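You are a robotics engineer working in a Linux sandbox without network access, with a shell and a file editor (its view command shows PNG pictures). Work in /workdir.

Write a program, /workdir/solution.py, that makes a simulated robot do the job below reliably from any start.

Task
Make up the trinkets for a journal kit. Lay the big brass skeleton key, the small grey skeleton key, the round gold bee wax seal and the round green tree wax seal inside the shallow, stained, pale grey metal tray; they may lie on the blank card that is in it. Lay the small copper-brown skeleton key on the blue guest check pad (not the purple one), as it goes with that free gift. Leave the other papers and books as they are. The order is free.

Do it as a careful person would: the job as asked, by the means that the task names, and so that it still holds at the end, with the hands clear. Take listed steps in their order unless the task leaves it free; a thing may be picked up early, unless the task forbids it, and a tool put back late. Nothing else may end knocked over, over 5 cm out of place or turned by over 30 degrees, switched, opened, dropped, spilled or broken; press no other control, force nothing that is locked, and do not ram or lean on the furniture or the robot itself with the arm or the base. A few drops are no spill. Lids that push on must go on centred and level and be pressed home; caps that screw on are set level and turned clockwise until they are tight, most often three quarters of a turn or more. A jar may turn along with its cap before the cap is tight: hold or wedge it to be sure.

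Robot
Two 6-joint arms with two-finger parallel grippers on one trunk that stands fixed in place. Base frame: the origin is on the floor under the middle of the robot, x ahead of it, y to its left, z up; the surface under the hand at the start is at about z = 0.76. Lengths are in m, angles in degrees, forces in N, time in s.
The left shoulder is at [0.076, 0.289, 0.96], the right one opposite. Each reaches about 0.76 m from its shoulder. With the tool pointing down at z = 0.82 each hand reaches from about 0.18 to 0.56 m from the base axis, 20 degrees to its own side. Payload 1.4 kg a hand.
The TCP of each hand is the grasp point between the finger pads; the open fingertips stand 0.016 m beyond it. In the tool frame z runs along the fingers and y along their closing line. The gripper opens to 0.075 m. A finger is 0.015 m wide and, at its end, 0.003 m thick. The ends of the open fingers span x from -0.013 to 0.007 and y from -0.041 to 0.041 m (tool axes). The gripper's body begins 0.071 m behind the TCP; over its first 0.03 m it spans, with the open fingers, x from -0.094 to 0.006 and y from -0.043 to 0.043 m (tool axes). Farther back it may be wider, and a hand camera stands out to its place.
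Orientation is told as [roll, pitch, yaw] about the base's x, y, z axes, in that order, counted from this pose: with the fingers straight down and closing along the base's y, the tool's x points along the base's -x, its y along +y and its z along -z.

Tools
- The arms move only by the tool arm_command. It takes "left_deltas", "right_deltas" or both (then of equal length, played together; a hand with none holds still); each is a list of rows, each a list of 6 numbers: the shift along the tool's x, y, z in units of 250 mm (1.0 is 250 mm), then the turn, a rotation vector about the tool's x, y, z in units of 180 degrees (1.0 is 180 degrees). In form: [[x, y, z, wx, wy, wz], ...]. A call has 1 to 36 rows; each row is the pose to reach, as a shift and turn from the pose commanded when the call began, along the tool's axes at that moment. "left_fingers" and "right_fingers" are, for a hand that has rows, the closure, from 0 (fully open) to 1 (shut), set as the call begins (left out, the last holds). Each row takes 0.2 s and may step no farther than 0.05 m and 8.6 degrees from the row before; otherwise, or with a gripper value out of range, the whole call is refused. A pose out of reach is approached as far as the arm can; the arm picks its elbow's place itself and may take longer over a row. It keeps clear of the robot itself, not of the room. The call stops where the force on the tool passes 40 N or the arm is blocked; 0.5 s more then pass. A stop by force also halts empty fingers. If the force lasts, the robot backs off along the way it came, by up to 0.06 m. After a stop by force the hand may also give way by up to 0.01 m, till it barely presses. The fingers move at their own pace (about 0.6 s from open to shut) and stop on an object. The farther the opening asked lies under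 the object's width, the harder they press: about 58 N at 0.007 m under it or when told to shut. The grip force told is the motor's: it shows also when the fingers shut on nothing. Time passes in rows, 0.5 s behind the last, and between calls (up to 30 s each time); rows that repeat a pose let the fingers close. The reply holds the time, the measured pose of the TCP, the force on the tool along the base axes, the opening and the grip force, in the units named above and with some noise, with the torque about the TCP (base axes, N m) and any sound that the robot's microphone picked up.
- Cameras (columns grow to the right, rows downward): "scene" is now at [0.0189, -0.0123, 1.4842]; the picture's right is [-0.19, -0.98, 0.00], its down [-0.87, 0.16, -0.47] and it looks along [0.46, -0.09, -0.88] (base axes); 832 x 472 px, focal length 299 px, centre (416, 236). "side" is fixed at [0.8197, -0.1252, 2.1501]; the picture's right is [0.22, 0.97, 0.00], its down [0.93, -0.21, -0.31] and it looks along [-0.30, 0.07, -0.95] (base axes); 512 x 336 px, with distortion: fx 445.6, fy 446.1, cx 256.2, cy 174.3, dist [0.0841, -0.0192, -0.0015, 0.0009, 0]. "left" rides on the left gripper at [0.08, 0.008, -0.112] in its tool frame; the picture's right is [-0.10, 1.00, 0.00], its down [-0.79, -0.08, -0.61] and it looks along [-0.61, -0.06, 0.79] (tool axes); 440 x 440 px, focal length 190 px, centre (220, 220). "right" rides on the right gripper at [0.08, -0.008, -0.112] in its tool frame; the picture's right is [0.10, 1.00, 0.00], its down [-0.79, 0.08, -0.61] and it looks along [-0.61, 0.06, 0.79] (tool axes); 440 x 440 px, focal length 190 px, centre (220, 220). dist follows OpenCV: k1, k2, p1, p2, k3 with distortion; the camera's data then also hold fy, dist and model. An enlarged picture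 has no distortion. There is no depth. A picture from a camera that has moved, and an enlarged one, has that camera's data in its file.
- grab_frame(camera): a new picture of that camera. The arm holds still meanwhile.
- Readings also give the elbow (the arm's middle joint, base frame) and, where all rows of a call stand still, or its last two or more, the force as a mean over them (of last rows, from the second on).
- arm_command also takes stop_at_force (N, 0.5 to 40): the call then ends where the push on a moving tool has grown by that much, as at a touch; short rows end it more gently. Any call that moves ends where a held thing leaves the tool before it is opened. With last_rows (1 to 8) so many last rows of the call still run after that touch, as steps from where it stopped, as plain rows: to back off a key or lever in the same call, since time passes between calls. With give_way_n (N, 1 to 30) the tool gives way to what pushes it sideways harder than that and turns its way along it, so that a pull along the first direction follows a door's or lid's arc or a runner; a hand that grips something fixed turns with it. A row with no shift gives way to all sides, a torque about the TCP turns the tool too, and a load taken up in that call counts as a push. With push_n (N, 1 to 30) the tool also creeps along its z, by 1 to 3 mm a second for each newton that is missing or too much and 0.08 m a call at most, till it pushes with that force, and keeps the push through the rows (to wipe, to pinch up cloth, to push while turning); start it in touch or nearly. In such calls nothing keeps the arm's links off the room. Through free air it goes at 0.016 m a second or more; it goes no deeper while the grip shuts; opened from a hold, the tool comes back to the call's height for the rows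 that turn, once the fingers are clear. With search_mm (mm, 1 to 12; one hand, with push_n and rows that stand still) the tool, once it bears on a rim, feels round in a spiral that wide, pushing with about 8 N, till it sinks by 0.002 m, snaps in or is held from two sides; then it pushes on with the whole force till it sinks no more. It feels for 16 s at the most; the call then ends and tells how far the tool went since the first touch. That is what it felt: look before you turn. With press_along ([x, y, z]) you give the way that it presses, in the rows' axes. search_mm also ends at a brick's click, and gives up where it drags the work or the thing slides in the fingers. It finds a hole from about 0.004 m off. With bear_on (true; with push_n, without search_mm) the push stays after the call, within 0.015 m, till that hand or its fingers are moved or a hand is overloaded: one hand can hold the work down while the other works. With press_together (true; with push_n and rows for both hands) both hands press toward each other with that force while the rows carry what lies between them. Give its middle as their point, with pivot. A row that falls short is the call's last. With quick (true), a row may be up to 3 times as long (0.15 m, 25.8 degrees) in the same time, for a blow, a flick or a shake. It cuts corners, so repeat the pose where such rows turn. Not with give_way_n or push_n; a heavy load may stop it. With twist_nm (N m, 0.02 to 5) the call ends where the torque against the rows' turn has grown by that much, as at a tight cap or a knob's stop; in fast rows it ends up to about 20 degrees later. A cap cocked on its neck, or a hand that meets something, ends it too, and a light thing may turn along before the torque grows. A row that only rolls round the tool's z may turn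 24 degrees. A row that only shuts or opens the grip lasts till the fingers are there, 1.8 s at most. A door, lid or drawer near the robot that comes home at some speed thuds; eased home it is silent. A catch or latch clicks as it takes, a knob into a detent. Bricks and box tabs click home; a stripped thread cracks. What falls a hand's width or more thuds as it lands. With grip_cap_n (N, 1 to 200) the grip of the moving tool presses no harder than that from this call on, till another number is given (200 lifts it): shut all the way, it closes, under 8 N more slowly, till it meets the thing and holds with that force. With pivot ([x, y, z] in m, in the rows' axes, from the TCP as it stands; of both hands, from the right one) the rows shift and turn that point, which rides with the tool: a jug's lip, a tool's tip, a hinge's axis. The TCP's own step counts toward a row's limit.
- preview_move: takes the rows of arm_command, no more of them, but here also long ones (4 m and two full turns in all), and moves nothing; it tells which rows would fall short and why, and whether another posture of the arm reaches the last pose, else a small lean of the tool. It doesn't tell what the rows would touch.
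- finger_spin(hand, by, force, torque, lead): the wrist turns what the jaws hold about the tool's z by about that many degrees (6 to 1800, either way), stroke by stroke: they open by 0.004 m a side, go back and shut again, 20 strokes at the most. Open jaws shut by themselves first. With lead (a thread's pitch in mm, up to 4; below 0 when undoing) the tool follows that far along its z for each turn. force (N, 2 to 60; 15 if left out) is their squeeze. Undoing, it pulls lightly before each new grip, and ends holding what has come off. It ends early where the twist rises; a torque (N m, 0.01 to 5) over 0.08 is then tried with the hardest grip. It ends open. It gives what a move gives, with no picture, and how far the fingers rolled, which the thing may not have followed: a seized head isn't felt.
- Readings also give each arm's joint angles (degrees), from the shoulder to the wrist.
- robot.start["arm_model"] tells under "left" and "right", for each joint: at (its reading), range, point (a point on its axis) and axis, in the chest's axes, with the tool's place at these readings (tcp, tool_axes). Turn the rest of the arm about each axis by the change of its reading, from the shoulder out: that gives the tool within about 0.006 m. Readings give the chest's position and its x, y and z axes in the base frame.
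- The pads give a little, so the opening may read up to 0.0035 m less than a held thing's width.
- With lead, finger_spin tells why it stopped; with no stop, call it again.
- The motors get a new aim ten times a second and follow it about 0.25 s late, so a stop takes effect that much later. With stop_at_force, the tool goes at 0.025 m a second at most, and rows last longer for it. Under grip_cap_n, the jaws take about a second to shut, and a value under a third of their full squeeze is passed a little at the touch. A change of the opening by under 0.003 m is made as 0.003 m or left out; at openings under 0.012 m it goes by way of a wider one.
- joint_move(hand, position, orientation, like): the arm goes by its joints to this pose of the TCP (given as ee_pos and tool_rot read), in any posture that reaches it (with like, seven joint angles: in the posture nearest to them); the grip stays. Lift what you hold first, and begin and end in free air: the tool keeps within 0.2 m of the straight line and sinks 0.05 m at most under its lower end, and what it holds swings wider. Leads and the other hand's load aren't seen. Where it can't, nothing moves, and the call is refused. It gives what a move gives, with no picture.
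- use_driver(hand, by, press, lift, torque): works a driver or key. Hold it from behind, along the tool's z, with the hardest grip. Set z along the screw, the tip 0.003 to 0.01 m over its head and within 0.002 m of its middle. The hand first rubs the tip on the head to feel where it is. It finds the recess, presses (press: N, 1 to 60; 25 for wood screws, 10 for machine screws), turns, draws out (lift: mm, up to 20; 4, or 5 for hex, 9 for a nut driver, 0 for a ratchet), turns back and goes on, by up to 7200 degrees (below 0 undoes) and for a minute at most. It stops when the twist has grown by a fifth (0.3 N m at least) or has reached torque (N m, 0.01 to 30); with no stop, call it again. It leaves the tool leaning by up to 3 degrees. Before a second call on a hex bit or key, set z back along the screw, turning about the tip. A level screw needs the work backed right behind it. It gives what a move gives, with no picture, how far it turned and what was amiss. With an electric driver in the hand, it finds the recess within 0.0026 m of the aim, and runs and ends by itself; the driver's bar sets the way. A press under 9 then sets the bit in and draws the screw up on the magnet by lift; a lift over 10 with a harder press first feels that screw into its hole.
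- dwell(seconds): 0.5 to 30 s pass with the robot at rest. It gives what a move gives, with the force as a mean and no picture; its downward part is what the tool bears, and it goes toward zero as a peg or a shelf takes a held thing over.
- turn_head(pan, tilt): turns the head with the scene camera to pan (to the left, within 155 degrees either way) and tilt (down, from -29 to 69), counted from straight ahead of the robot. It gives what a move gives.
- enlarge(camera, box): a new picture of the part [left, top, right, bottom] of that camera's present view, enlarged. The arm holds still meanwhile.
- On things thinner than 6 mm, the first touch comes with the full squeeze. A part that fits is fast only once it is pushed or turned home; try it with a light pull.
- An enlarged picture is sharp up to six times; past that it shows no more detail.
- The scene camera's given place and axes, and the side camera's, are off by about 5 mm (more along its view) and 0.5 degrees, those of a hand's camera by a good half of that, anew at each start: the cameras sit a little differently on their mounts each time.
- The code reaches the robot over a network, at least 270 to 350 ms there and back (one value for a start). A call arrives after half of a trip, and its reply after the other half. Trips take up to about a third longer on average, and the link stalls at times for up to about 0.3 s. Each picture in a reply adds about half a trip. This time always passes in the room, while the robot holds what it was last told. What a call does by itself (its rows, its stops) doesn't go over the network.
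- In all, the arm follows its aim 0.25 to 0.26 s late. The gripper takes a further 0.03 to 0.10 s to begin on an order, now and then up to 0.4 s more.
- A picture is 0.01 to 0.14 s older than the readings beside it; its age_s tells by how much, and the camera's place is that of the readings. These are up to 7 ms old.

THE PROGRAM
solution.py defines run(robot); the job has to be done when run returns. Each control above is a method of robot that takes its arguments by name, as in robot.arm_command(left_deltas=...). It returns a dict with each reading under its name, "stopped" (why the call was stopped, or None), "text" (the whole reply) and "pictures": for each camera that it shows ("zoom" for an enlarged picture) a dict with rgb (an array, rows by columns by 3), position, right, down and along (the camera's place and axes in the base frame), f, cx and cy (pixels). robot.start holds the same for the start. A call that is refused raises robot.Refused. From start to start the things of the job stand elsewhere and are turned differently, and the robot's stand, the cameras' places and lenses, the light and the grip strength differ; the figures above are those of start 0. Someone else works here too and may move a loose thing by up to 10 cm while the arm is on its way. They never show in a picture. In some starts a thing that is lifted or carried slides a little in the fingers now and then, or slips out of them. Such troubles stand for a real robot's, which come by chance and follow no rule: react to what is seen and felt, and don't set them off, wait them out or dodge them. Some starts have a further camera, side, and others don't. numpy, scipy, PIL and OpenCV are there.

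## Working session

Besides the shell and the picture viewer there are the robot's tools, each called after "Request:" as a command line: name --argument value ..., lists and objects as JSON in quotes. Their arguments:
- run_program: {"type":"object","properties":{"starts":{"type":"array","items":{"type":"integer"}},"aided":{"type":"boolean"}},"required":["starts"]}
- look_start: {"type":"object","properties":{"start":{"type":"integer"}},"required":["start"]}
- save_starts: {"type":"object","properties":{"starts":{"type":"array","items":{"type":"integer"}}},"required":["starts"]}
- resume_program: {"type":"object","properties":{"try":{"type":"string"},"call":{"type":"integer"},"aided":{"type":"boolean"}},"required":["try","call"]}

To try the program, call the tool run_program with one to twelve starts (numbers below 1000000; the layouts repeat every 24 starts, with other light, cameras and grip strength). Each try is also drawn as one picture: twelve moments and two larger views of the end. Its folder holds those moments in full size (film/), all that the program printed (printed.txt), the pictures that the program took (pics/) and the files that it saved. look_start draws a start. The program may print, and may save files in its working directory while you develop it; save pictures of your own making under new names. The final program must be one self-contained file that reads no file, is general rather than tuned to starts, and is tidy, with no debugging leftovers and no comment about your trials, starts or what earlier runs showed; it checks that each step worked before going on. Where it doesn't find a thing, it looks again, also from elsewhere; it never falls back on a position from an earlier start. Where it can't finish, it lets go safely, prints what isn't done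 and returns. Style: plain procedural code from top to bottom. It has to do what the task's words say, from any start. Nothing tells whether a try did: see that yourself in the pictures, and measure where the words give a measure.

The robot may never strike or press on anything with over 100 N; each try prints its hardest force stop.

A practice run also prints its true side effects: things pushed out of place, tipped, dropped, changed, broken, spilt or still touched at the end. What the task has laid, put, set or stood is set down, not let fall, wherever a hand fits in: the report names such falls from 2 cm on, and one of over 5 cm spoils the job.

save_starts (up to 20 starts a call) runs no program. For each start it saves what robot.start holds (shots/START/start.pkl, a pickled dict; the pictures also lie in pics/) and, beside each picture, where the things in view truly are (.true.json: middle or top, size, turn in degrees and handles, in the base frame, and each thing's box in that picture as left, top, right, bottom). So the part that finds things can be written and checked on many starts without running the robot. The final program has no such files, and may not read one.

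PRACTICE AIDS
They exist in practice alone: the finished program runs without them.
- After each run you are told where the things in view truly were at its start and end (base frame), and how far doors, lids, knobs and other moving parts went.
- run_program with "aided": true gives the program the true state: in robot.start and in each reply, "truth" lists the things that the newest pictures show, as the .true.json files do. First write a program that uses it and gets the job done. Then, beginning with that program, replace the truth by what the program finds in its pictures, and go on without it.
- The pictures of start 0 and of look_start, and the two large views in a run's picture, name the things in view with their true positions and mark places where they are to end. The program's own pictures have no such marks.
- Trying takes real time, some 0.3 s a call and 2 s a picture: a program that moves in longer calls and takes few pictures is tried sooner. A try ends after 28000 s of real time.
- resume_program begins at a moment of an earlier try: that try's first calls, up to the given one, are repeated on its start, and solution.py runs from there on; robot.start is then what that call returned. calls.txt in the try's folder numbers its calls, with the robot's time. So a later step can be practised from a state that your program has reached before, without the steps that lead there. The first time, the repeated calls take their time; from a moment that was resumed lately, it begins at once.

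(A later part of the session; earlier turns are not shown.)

View /tmp/end1.png

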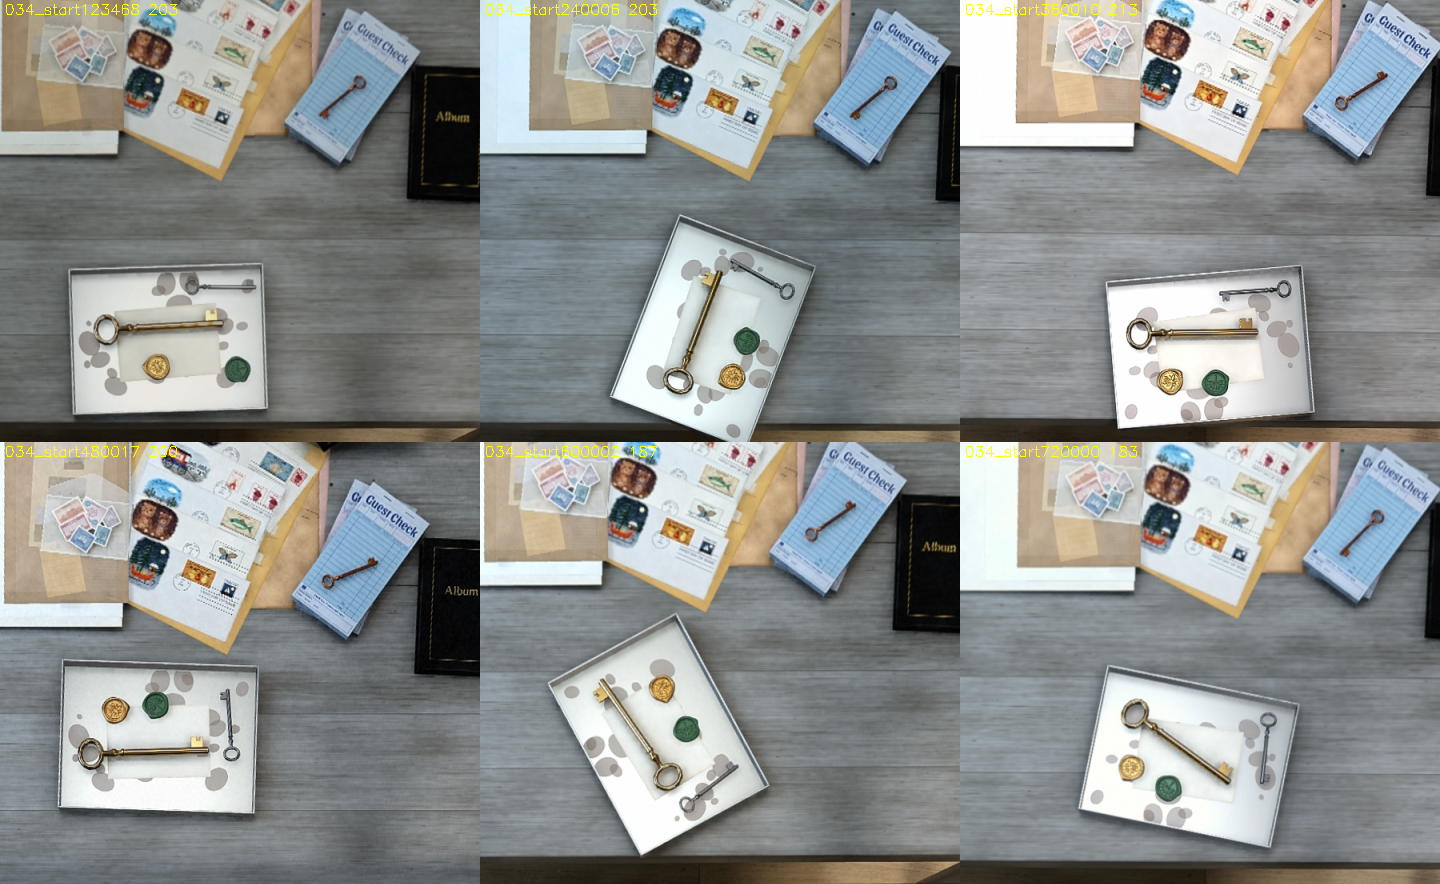

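View /tmp/end2.png

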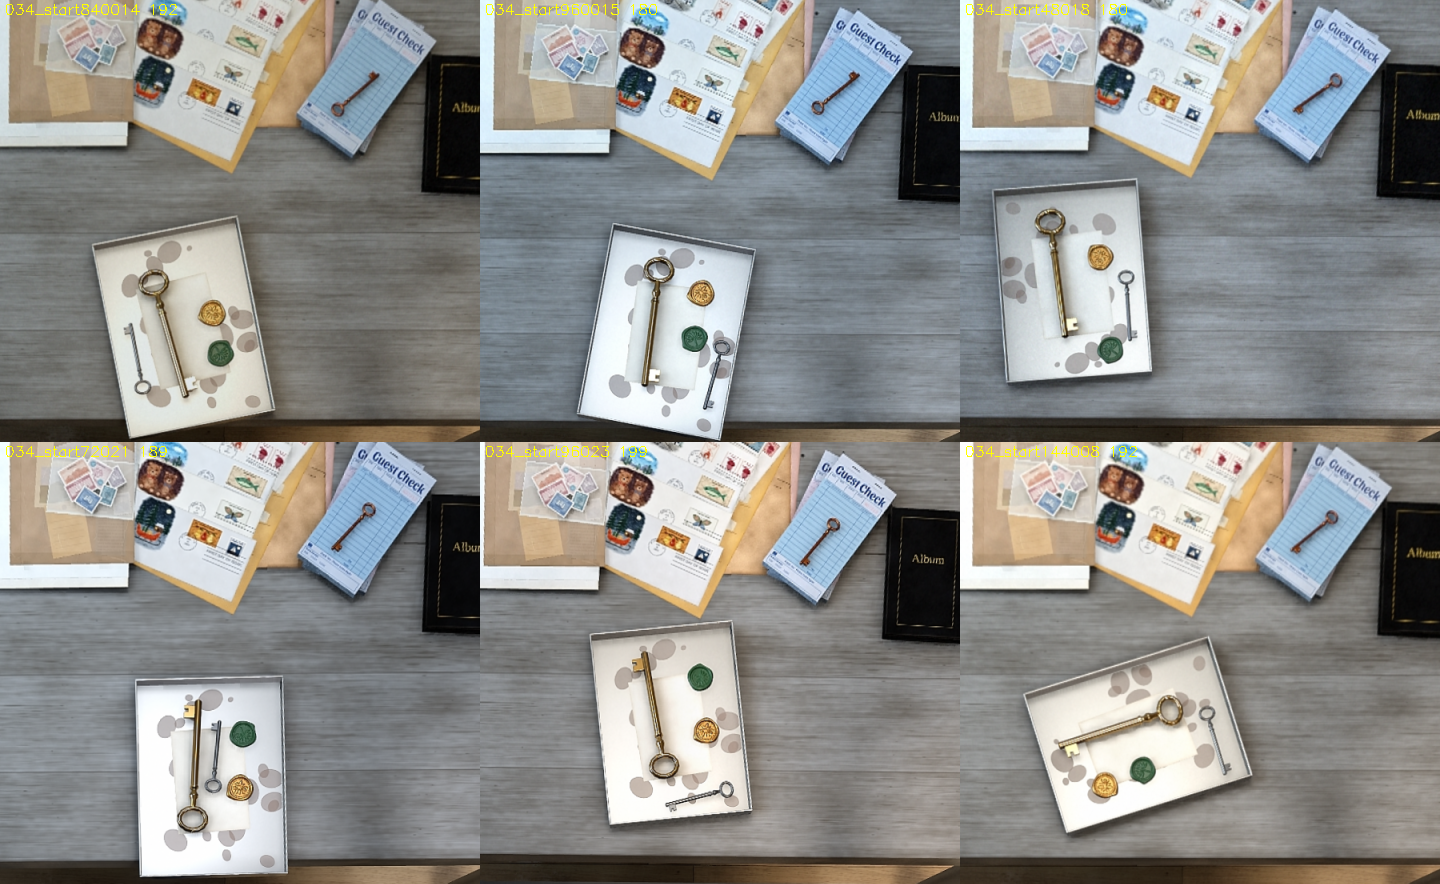

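View /tmp/seq.png

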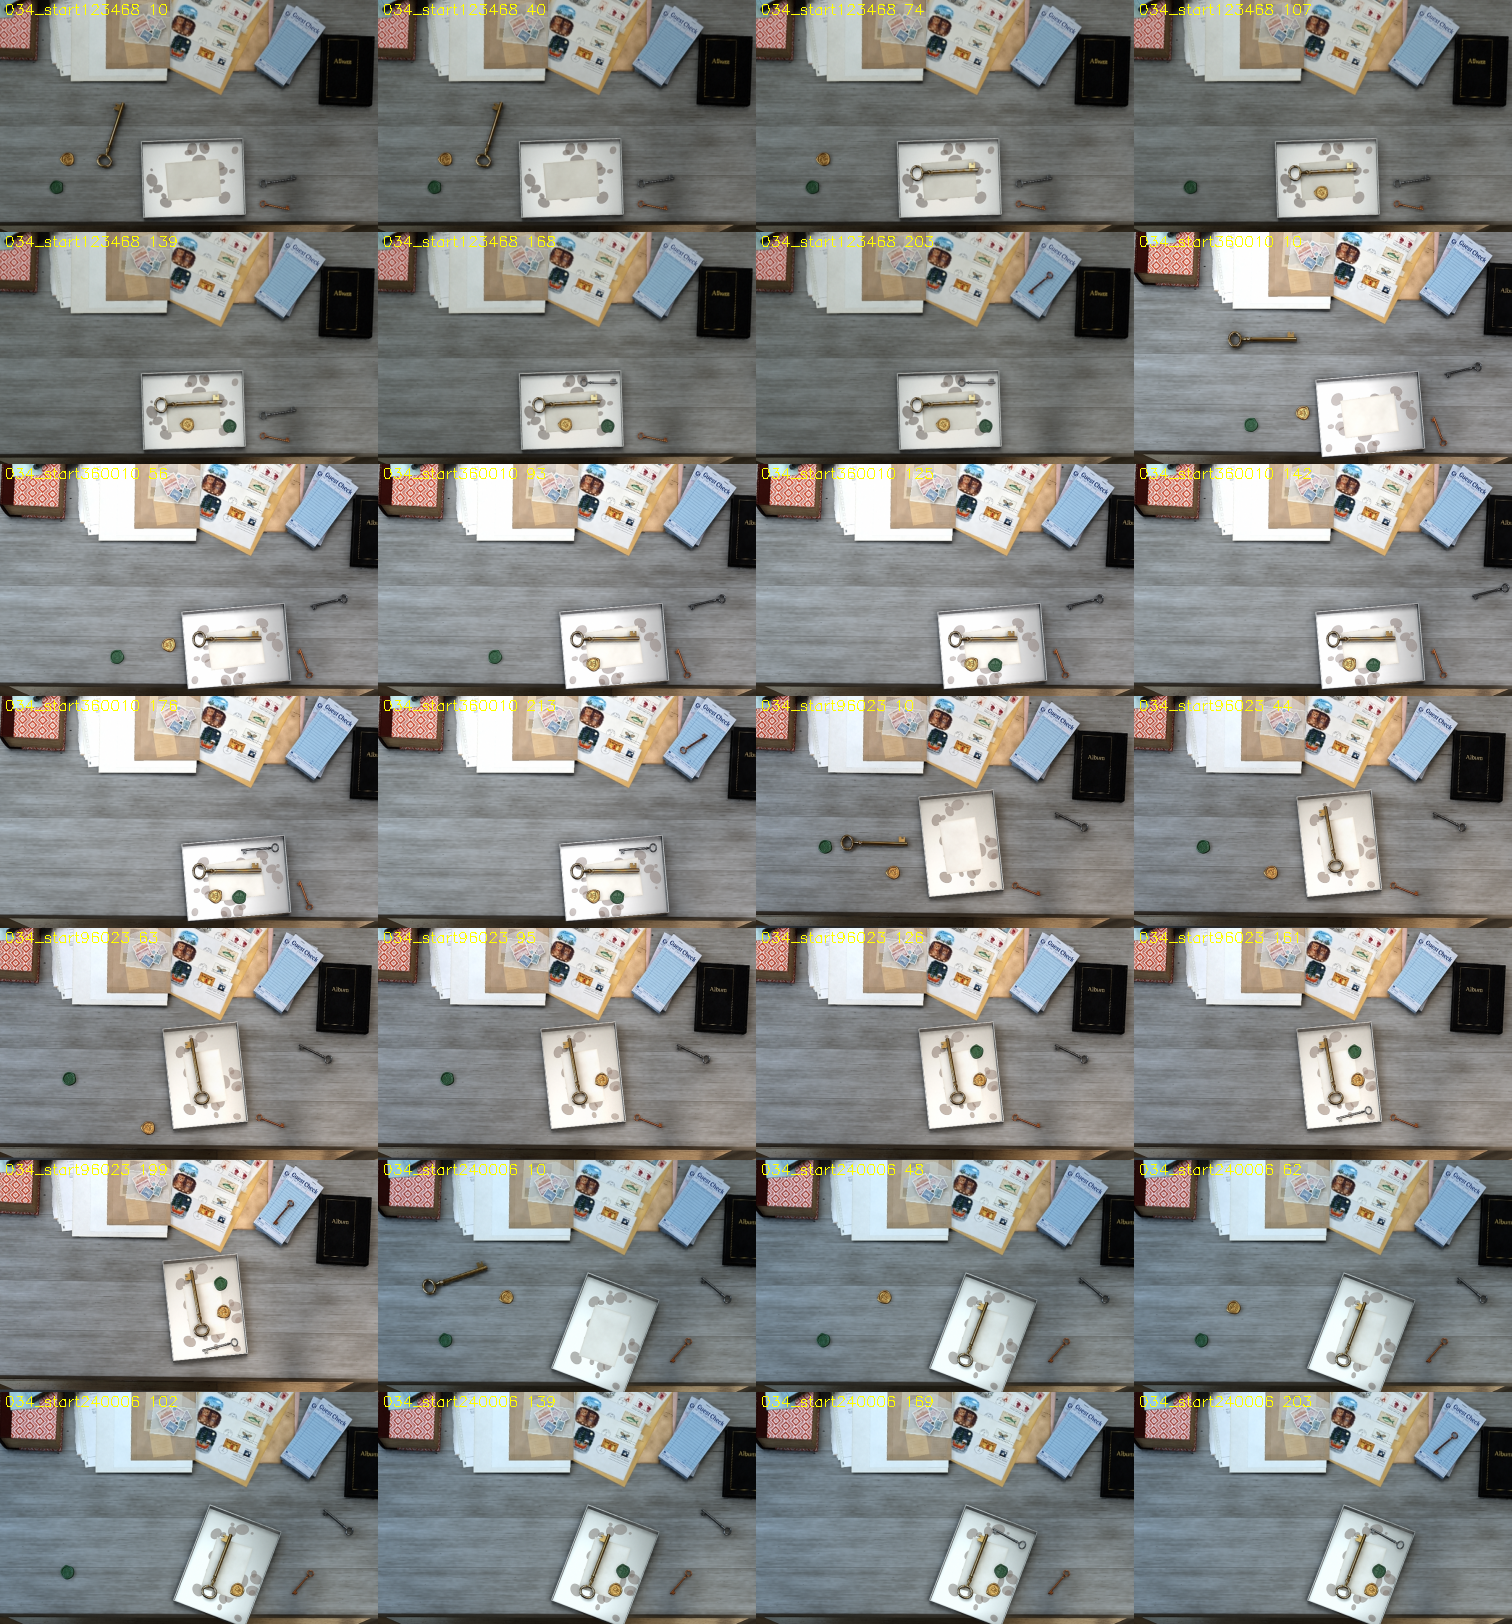

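```bash
cd /workdir/runs; echo 123468; sed -n 14,42p 034_start123468/calls.txt | cut -c1-260; echo 360010; sed -n 126,146p 034_start360010/calls.txt | cut -c1-260; echo 96023; sed -n 46,65p 034_start96023/calls.txt | cut -c1-260; ls 034_start96023/pics | sed -n 1,60p | grep png | tr '\n' ' '
```

```text
123468
14 35.9 s arm_command
15 36.2 s grab_frame
16 38.1 s arm_command
17 38.4 s grab_frame
18 40.3 s arm_command
19 40.6 s grab_frame
20 43.2 s arm_command
21 44.4 s arm_command
22 45.6 s arm_command
23 47.0 s arm_command
24 48.6 s arm_command
25 49.9 s arm_command
26 51.1 s arm_command
27 52.5 s arm_command
28 53.7 s arm_command
29 55.9 s arm_command
30 58.7 s arm_command
31 60.0 s turn_head
32 60.3 s grab_frame
33 60.8 s enlarge
34 61.3 s enlarge
35 66.9 s arm_command
36 67.5 s preview_move
37 70.5 s arm_command
38 71.7 s arm_command
39 72.0 s grab_frame
40 74.0 s arm_command
41 74.3 s grab_frame
42 77.1 s arm_command
360010
126 229.2 s grab_frame
127 232.0 s arm_command
128 233.2 s arm_command
129 234.4 s arm_command
130 236.1 s arm_command
131 237.5 s arm_command
132 238.7 s preview_move
133 241.8 s arm_command
134 242.1 s grab_frame
135 244.0 s arm_command
136 246.2 s arm_command
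137 247.4 s arm_command
138 248.7 s arm_command
139 249.9 s arm_command
140 251.2 s arm_command
141 252.4 s arm_command
142 253.6 s arm_command
143 254.8 s arm_command
144 256.4 s arm_command
145 259.8 s arm_command
146 262.7 s arm_command
96023
46 94.6 s arm_command
47 96.8 s arm_command
48 99.7 s arm_command
49 101.2 s turn_head
50 101.7 s grab_frame
51 102.3 s enlarge
52 102.9 s enlarge
53 108.7 s arm_command
54 109.5 s preview_move
55 114.2 s arm_command
56 115.5 s arm_command
57 115.9 s grab_frame
58 117.9 s arm_command
59 118.3 s grab_frame
60 121.1 s arm_command
61 123.0 s arm_command
62 124.6 s arm_command
63 125.9 s arm_command
64 128.9 s preview_move
65 132.4 s arm_command
000_left.png 000_right.png 000_scene.png 000_side.png 002_zoom.png 006_zoom.png 010_scene.png 011_zoom.png 012_zoom.png 019_left.png 021_left.png 030_left.png 044_scene.png 045_zoom.png 046_zoom.png 053_left.png 055_left.png 063_scene.png 064_zoom.png 065_zoom.png 072_left.png 074_left.png 083_left.png 095_scene.png 096_zoom.png 097_zoom.png 103_left.png 105_left.png 114_left.png 126_scene.png 
```

```bash
cd /workdir; grep -n "^def " solution.py; sed -n '/^def pick/,/^def [a-z_]*(/p' solution.py | head -150
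```

```text
61:def turn(axes, angles):
65:def wrap(angle, period=360.0):
69:def spread(pose, points):
74:def gather(pose, points):
79:def corners(size):
83:def camera_of(picture):
91:def project(camera, points):
96:def flatten(shots, z, corner=MAP_CORNER, shape=MAP_SHAPE):
118:def head_shot(picture):
124:def at_height(view, points, z_from, z_to):
130:def pixels(view, points, z):
135:def sample(image, places):
139:def blur(image, sigma):
143:def disc(width):
147:def median(image, width):
155:def cue(view, colour):
166:def silhouette(name, u, v, tilted):
182:def stencil(name, step, yaw=0.0, tilted=False):
196:def candidates(view, name, image, z, count, tilted=False):
221:def polish(score, pose, unit=(0.002, 0.002, 2.0)):
229:def colour_fits(colour, red, yellow):
240:def match_thing(view, name, image, z, start, expected=False, tilted=False):
273:def find_thing(view, name, floor, guess, roam):
294:def search(desk, view, name, floor, guess, roam):
306:def not_desk(view):
314:def outline_gauge(view, name):
336:def outline_shows(view, name, pose, by_corner=False):
351:def goal_shift(view, name, pose):
357:def find_goal(view, name, guess=None):
382:def read_pose(hand):
388:def gap(hand):
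392:def tip_offset(axes):
399:def true_pose(hand):
406:def calibrate(robot, hand):
432:def unhidden(hand, picture):
445:def grain(view, covered=False):
459:def hand_view(rgb, camera, weight, z):
465:def match_grain(desk, view, reach, half):
485:def locate(desk, rgb, camera, weight):
503:def look(robot, hand, desk, z):
524:def angle_of(rotation):
530:def tool_axes(yaw, pitch=0.0, roll=0.0):
534:def bearing(hand, points):
539:def wrist_turn(hand, points, axes):
544:def motor_pose(hand, tips, axes):
549:def elbow_bend(hand, position, axes):
559:def in_reach(hand, tips, axes):
566:def stretched(hand, tips, axes):
571:def rows_to(hand, tips, axes, step=0.04):
601:def command(robot, hand, rows, opening=None, **options):
612:def set_fingers(robot, hand, opening):
616:def move(robot, hand, tips, axes, step=0.04, **options):
621:def can_work_at(robot, hand, tips, axes):
634:def rise(robot, hand, z):
651:def touch_down(robot, hand, place, floor):
669:def ease_off(robot, hand):
680:def stand_by(robot, hand, **options):
685:def park(robot, hand):
697:def map_points():
701:def inside(desk, goal, points, margin=0.0):
708:def footprint(name, step=0.003):
714:def floor_under(desk, pose):
718:def underside(desk, name, pose):
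727:def is_done(desk, name):
733:def head_shots(robot, pan, tilt, rows, columns):
748:def identify(desk, view):
763:def survey(robot, hands, desk):
788:def distances(points):
795:def clearance_map(desk, moved):
811:def room_for(clearance, points):
816:def card_cost(desk, points):
824:def finger_sweep(grasp, narrow, wide):
831:def hand_pose(pose, grasp, z, roll=0.0):
837:def release_opening(name):
841:def spots(hand, desk, name, grasp, clearance):
868:def grasps(hand, desk, name, clearance, failures):
888:def choose_grasp(robot, hand, desk, name, failures):
903:def choose_spot(robot, hand, desk, name, grasp, height):
914:def holds(hand):
920:def misalignment(hand, tips, axes):
926:def line_up(robot, hand, desk, name, grasp):
956:def draw_clear(robot, hand, desk, name, grasp):
976:def pick_up(robot, hand, desk, name, grasp):
991:def let_go(robot, hand, floor, place=None):
1000:def carry(robot, hand, desk, name, grasp, height):
1020:def lay_down(robot, hand, desk, name, grasp):
1038:def transfer(robot, hands, desk, name, failures):
1051:def work(robot, hands, desk):
1069:def run(robot):
def pick_up(robot, hand, desk, name, grasp):
    """Pinch a thing off what it lies on and lift it; whether the hand then holds it."""
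    if not line_up(robot, hand, desk, name, grasp):
        return False
    pose = desk["poses"][name]
    floor = floor_under(desk, pose)
    touch_down(robot, hand, hand_pose(pose, grasp, floor)[0][:2], floor)
    hand["load"] = name
    set_fingers(robot, hand, 0.0)
    if holds(hand) and rise(robot, hand, max(floor + AIM, DESK_Z + CARRY)) and holds(hand):
        return True
    let_go(robot, hand, floor)
    return False


def let_go(robot, hand, floor, place=None):
```

```bash
cd /workdir; sed -n 926,1088p solution.py; sed -n 36,49p runs/034_start96023/calls.txt; echo; grep -n turn_head runs/034_start360010/calls.txt; ls runs/034_start360010/pics | grep png | tr '\n' ' '; echo; ls runs/034_start123468/pics | grep png | head -20 | tr '\n' ' '
```

```text
def line_up(robot, hand, desk, name, grasp):
    """Bring the open fingers right over a thing by sight; False if it has moved or is too far out.

    If the hand's camera misses a thing that the head has since found again, the map has to do.
    """
    pose = desk["poses"][name]
    level = underside(desk, name, pose)
    if not move(robot, hand, *hand_pose(pose, grasp, DESK_Z + APPROACH)):
        return False
    heights = [HOVER] + [AIM] * 5
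    for count, height in enumerate(heights, 1):
        if not move(robot, hand, *hand_pose(pose, grasp, level + height), opening=grasp["opening"]):
            return False
        view = look(robot, hand, desk, level + THINGS[name]["thick"] / 2)
        found = search(desk, view, name, level, pose, 0.015)
        if found is None and desk["missed"] != name:
            desk["missed"] = name
            return False
        found = desk["poses"][name] = pose if found is None else found
        if np.linalg.norm((found - pose)[:2]) > 0.02 or abs(wrap(found[2] - pose[2])) > 20:
            return False
        pose = found
        if stretched(hand, *hand_pose(pose, grasp, level + AIM)):
            return False
        shift, angle = misalignment(hand, *hand_pose(pose, grasp, level))
        if height == AIM and (shift < 0.003 and angle < 1.5 or count == len(heights) and shift < 0.006):
            return True
    return False


def draw_clear(robot, hand, desk, name, grasp):
    """Draw a hemmed-in thing into the open with the shut fingertips: a key by its bow."""
    grasp = dict(grasp, along=BOW * THINGS[name]["size"][0] * ("key" in name), pitch=0)
    clearance = np.minimum(clearance_map(desk, name), 0.02)
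    if not line_up(robot, hand, desk, name, grasp):
        return
    pose = desk["poses"][name]
    body = footprint(name)
    front = spread(pose, body[body[:, 0] >= 0] if "key" in name else body)
    ways = [turn("z", angle)[:2, 0] for angle in range(0, 360, 15)]
    steps = np.arange(1, 7) * 0.005
    way = max(ways, key=lambda way: sum(room_for(clearance, front + way * step) for step in steps))
    floor = floor_under(desk, pose)
    set_fingers(robot, hand, 0.0)
    touch_down(robot, hand, hand_pose(pose, grasp, floor)[0][:2] + 0.006 * way * ("seal" in name), floor)
    tips, axes = true_pose(hand)
    if tips[2] < floor + 0.011:
        move(robot, hand, tips + [*0.04 * way, 0.007], axes, step=0.005)  # The rise lightens the push.


def pick_up(robot, hand, desk, name, grasp):
    """Pinch a thing off what it lies on and lift it; whether the hand then holds it."""
    if not line_up(robot, hand, desk, name, grasp):
        return False
    pose = desk["poses"][name]
    floor = floor_under(desk, pose)
    touch_down(robot, hand, hand_pose(pose, grasp, floor)[0][:2], floor)
    hand["load"] = name
    set_fingers(robot, hand, 0.0)
    if holds(hand) and rise(robot, hand, max(floor + AIM, DESK_Z + CARRY)) and holds(hand):
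        return True
    let_go(robot, hand, floor)
    return False


def let_go(robot, hand, floor, place=None):
    """Set what a hand holds down, right below it unless a place is given, and open the fingers."""
    if holds(hand):
        touch_down(robot, hand, true_pose(hand)[0][:2] if place is None else place, floor)
        ease_off(robot, hand)
    set_fingers(robot, hand, max(release_opening(hand["load"]), gap(hand) + 0.013))
    hand["load"] = None


def carry(robot, hand, desk, name, grasp, height):
    """Bring a held thing over a spot and see that its goal is still there: the spot, or None.

    Where the look shows that the spot lies too far out for the arm, a nearer one is taken.
    """
    goal = THINGS[name]["goal"]
    spot = choose_spot(robot, hand, desk, name, grasp, height)
    for _ in range(3):
        if spot is None or not move(robot, hand, *spot[1:], step=0.025):
            return None
        pose, tips, axes = spot
        shift = goal_shift(look(robot, hand, desk, DESK_Z + GOALS[goal]["edge"]), goal, desk["poses"][goal])
        if shift is None:
            return None
        spot = stretched(hand, tips + shift, axes) and choose_spot(robot, hand, desk, name, grasp, height)
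        if not spot:
            break
    return pose, tips + shift, axes


def lay_down(robot, hand, desk, name, grasp):
    """Carry a held thing to its goal and lay it there; if that fails, lay it back where it was."""
    source, height = desk["poses"][name], true_pose(hand)[0][2]
    floor = DESK_Z + GOALS[THINGS[name]["goal"]]["floor"]
    spot = carry(robot, hand, desk, name, grasp, height)
    if spot:
        pose, tips, axes = spot
        if move(robot, hand, [*tips[:2], max(floor + 0.015, DESK_Z + AIM)], axes, step=0.01):
            let_go(robot, hand, floor, tips[:2])
            desk["poses"][name] = pose
            return
    if holds(hand) and rise(robot, hand, height + 0.014):  # An arm sags as it draws back.
        move(robot, hand, *hand_pose(source, grasp, height + 0.008), step=0.025)
    if not holds(hand):
        desk["poses"][name] = np.append(true_pose(hand)[0][:2], source[2])
    let_go(robot, hand, floor_under(desk, true_pose(hand)[0]))


def transfer(robot, hands, desk, name, failures):
    """One attempt to take a thing to its goal, with the nearer hand that can do it."""
    for hand in sorted(hands.values(), key=lambda hand: -SIDES[hand["side"]] * desk["poses"][name][1]):
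        grasp = stand_by(robot, hand) and choose_grasp(robot, hand, desk, name, failures)
        if grasp and grasp["room"] < FINGER_ROOM:
            draw_clear(robot, hand, desk, name, grasp)
        elif grasp and pick_up(robot, hand, desk, name, grasp):
            lay_down(robot, hand, desk, name, grasp)
        park(robot, hand)
        if grasp:
            return


def work(robot, hands, desk):
    """Survey and transfer in turn until all is done; a thing that keeps failing waits for the others."""
    attempts = dict.fromkeys(THINGS, 0)
    for hand in hands.values():
        park(robot, hand)
    while True:
        survey(robot, hands, desk)
        undone = [name for name in THINGS if not is_done(desk, name)]
        name = min(undone, key=lambda name: attempts[name] // (ATTEMPTS // 2), default=None)
        if name is None or attempts[name] >= ATTEMPTS:
            return
        if name in desk["poses"] and THINGS[name]["goal"] in desk["poses"]:
            transfer(robot, hands, desk, name, attempts[name])
            attempts[name] += 1
        else:
            attempts[name] += ATTEMPTS // 2


def run(robot):
    hands, desk = {}, dict(poses={}, last={}, missed=None)
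    for side in SIDES:
        first_joint = robot.start["arm_model"][side]["point"][0]
        hands[side] = dict(side=side, reply=robot.start, twist=np.eye(3), shift=np.zeros(3), load=None,
                           shoulder=np.add(robot.start["chest position"], [*first_joint[:2], 0]))
        hands[side]["aim"] = read_pose(hands[side])[1]
    try:
        work(robot, hands, desk)
    except robot.Refused as refusal:
        print(f"The robot refused a call: {refusal}")
        for hand in hands.values():
            if hand["load"]:
                let_go(robot, hand, floor_under(desk, true_pose(hand)[0]))
            rise(robot, hand, DESK_Z + HIGH)
    undone = [name for name in THINGS if not is_done(desk, name)]
    for name in undone:
        print(f"Not done: the {name} was not seen lying within the {THINGS[name]['goal']}.")
    if not undone:
        print("Done: both seals and two keys lie in the tray, and the copper key lies on the blue pad.")
36 74.9 s enlarge
37 75.6 s enlarge
38 81.2 s arm_command
39 82.0 s preview_move
40 86.6 s arm_command
41 87.9 s arm_command
42 88.2 s grab_frame
43 90.2 s arm_command
44 90.6 s grab_frame
45 93.3 s arm_command
46 94.6 s arm_command
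47 96.8 s arm_command
48 99.7 s arm_command
49 101.2 s turn_head

7:7 11.9 s turn_head
44:44 83.0 s turn_head
74:74 135.2 s turn_head
101:101 183.9 s turn_head
116:116 212.4 s turn_head
147:147 264.0 s turn_head
181:181 314.9 s turn_head
000_left.png 000_right.png 000_scene.png 000_side.png 002_zoom.png 006_zoom.png 010_scene.png 011_zoom.png 012_zoom.png 019_left.png 021_left.png 023_left.png 026_left.png 040_left.png 056_scene.png 057_zoom.png 058_zoom.png 065_left.png 067_left.png 077_left.png 093_scene.png 094_zoom.png 095_zoom.png 101_left.png 104_left.png 112_left.png 125_scene.png 126_zoom.png 127_zoom.png 133_right.png 135_right.png 142_scene.png 143_zoom.png 144_zoom.png 150_right.png 152_right.png 161_right.png 176_scene.png 177_zoom.png 178_zoom.png 183_right.png 185_right.png 194_right.png 213_scene.png 214_zoom.png 215_zoom.png 
000_left.png 000_right.png 000_scene.png 000_side.png 002_zoom.png 006_zoom.png 010_scene.png 011_zoom.png 012_zoom.png 018_left.png 021_left.png 023_left.png 040_scene.png 041_zoom.png 042_zoom.png 048_left.png 051_left.png 060_left.png 074_scene.png 075_zoom.png 
```

```bash
cd /workdir/runs; python - <<'E'
import cv2,numpy as np
fs=['034_start96023/pics/053_left.png','034_start96023/pics/055_left.png','034_start360010/pics/133_right.png','034_start360010/pics/135_right.png','034_start123468/pics/018_left.png','034_start123468/pics/021_left.png','034_start123468/pics/023_left.png','034_start123468/pics/051_left.png']
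ims=[]
for f in fs:
    im=cv2.imread(f);cv2.putText(im,f.replace('034_start','').replace('/pics',''),(4,16),0,.5,(0,255,255),1);ims.append(im)
cv2.imwrite('/tmp/hand.png',np.vstack([np.hstack(ims[:4]),np.hstack(ims[4:])]))
E
ls 034_start123468/film
```

```text
00_0s.png
01_31s.png
02_49s.png
03_67s.png
04_83s.png
05_104s.png
06_124s.png
07_151s.png
08_182s.png
09_224s.png
10_260s.png
11_297s.png
```

View /tmp/hand.png

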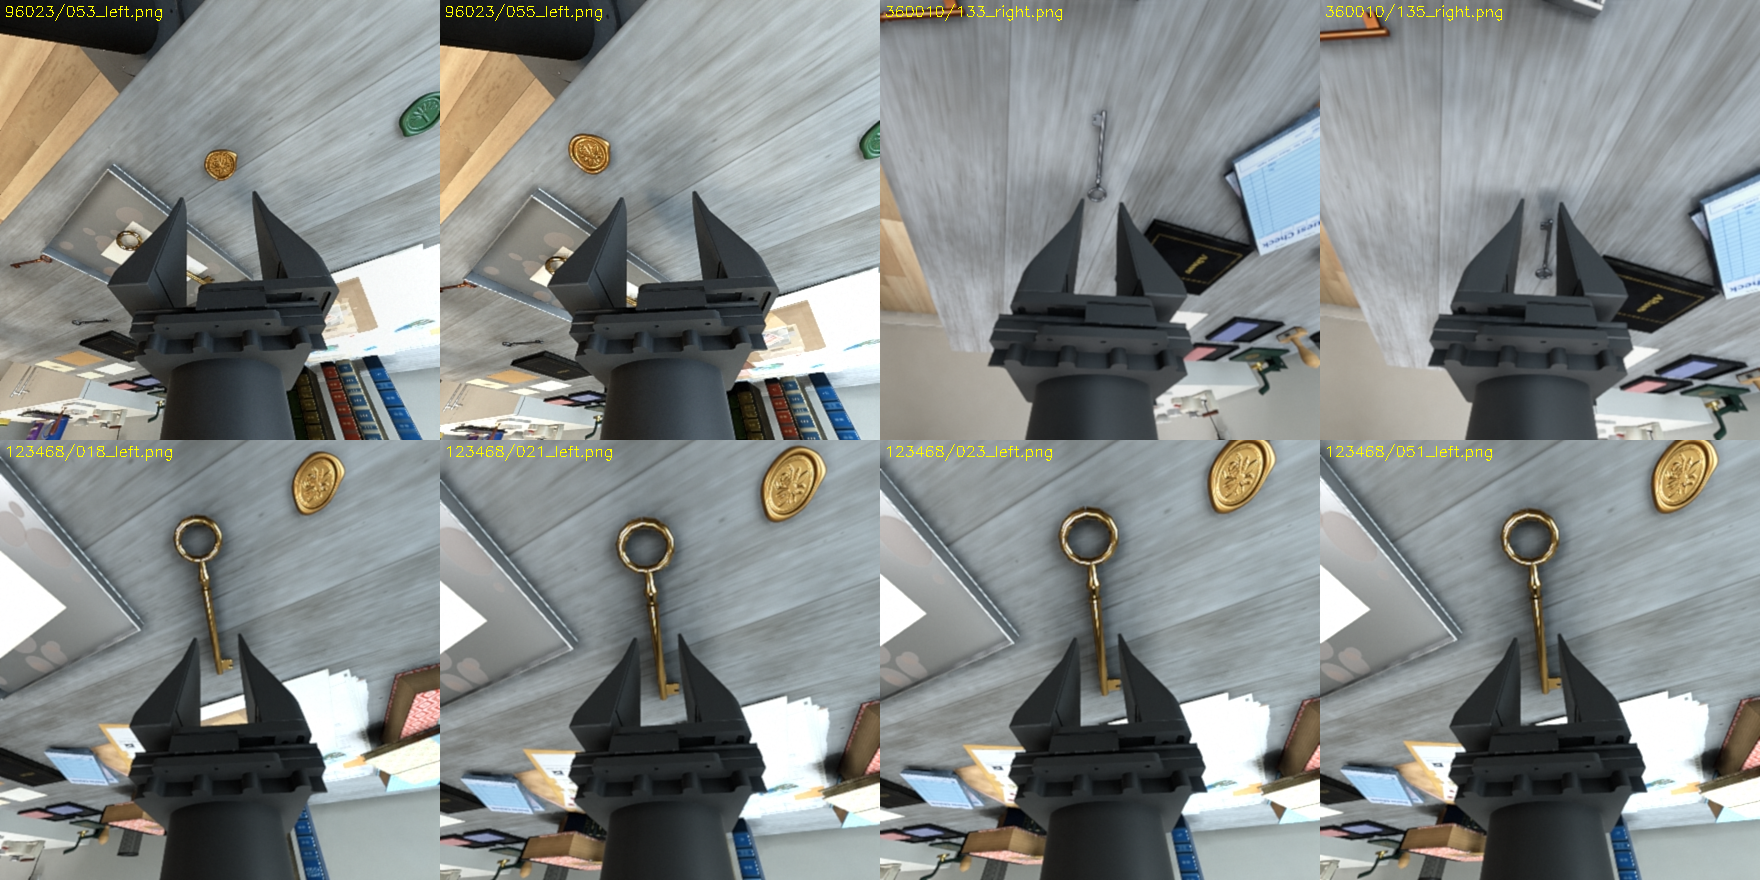

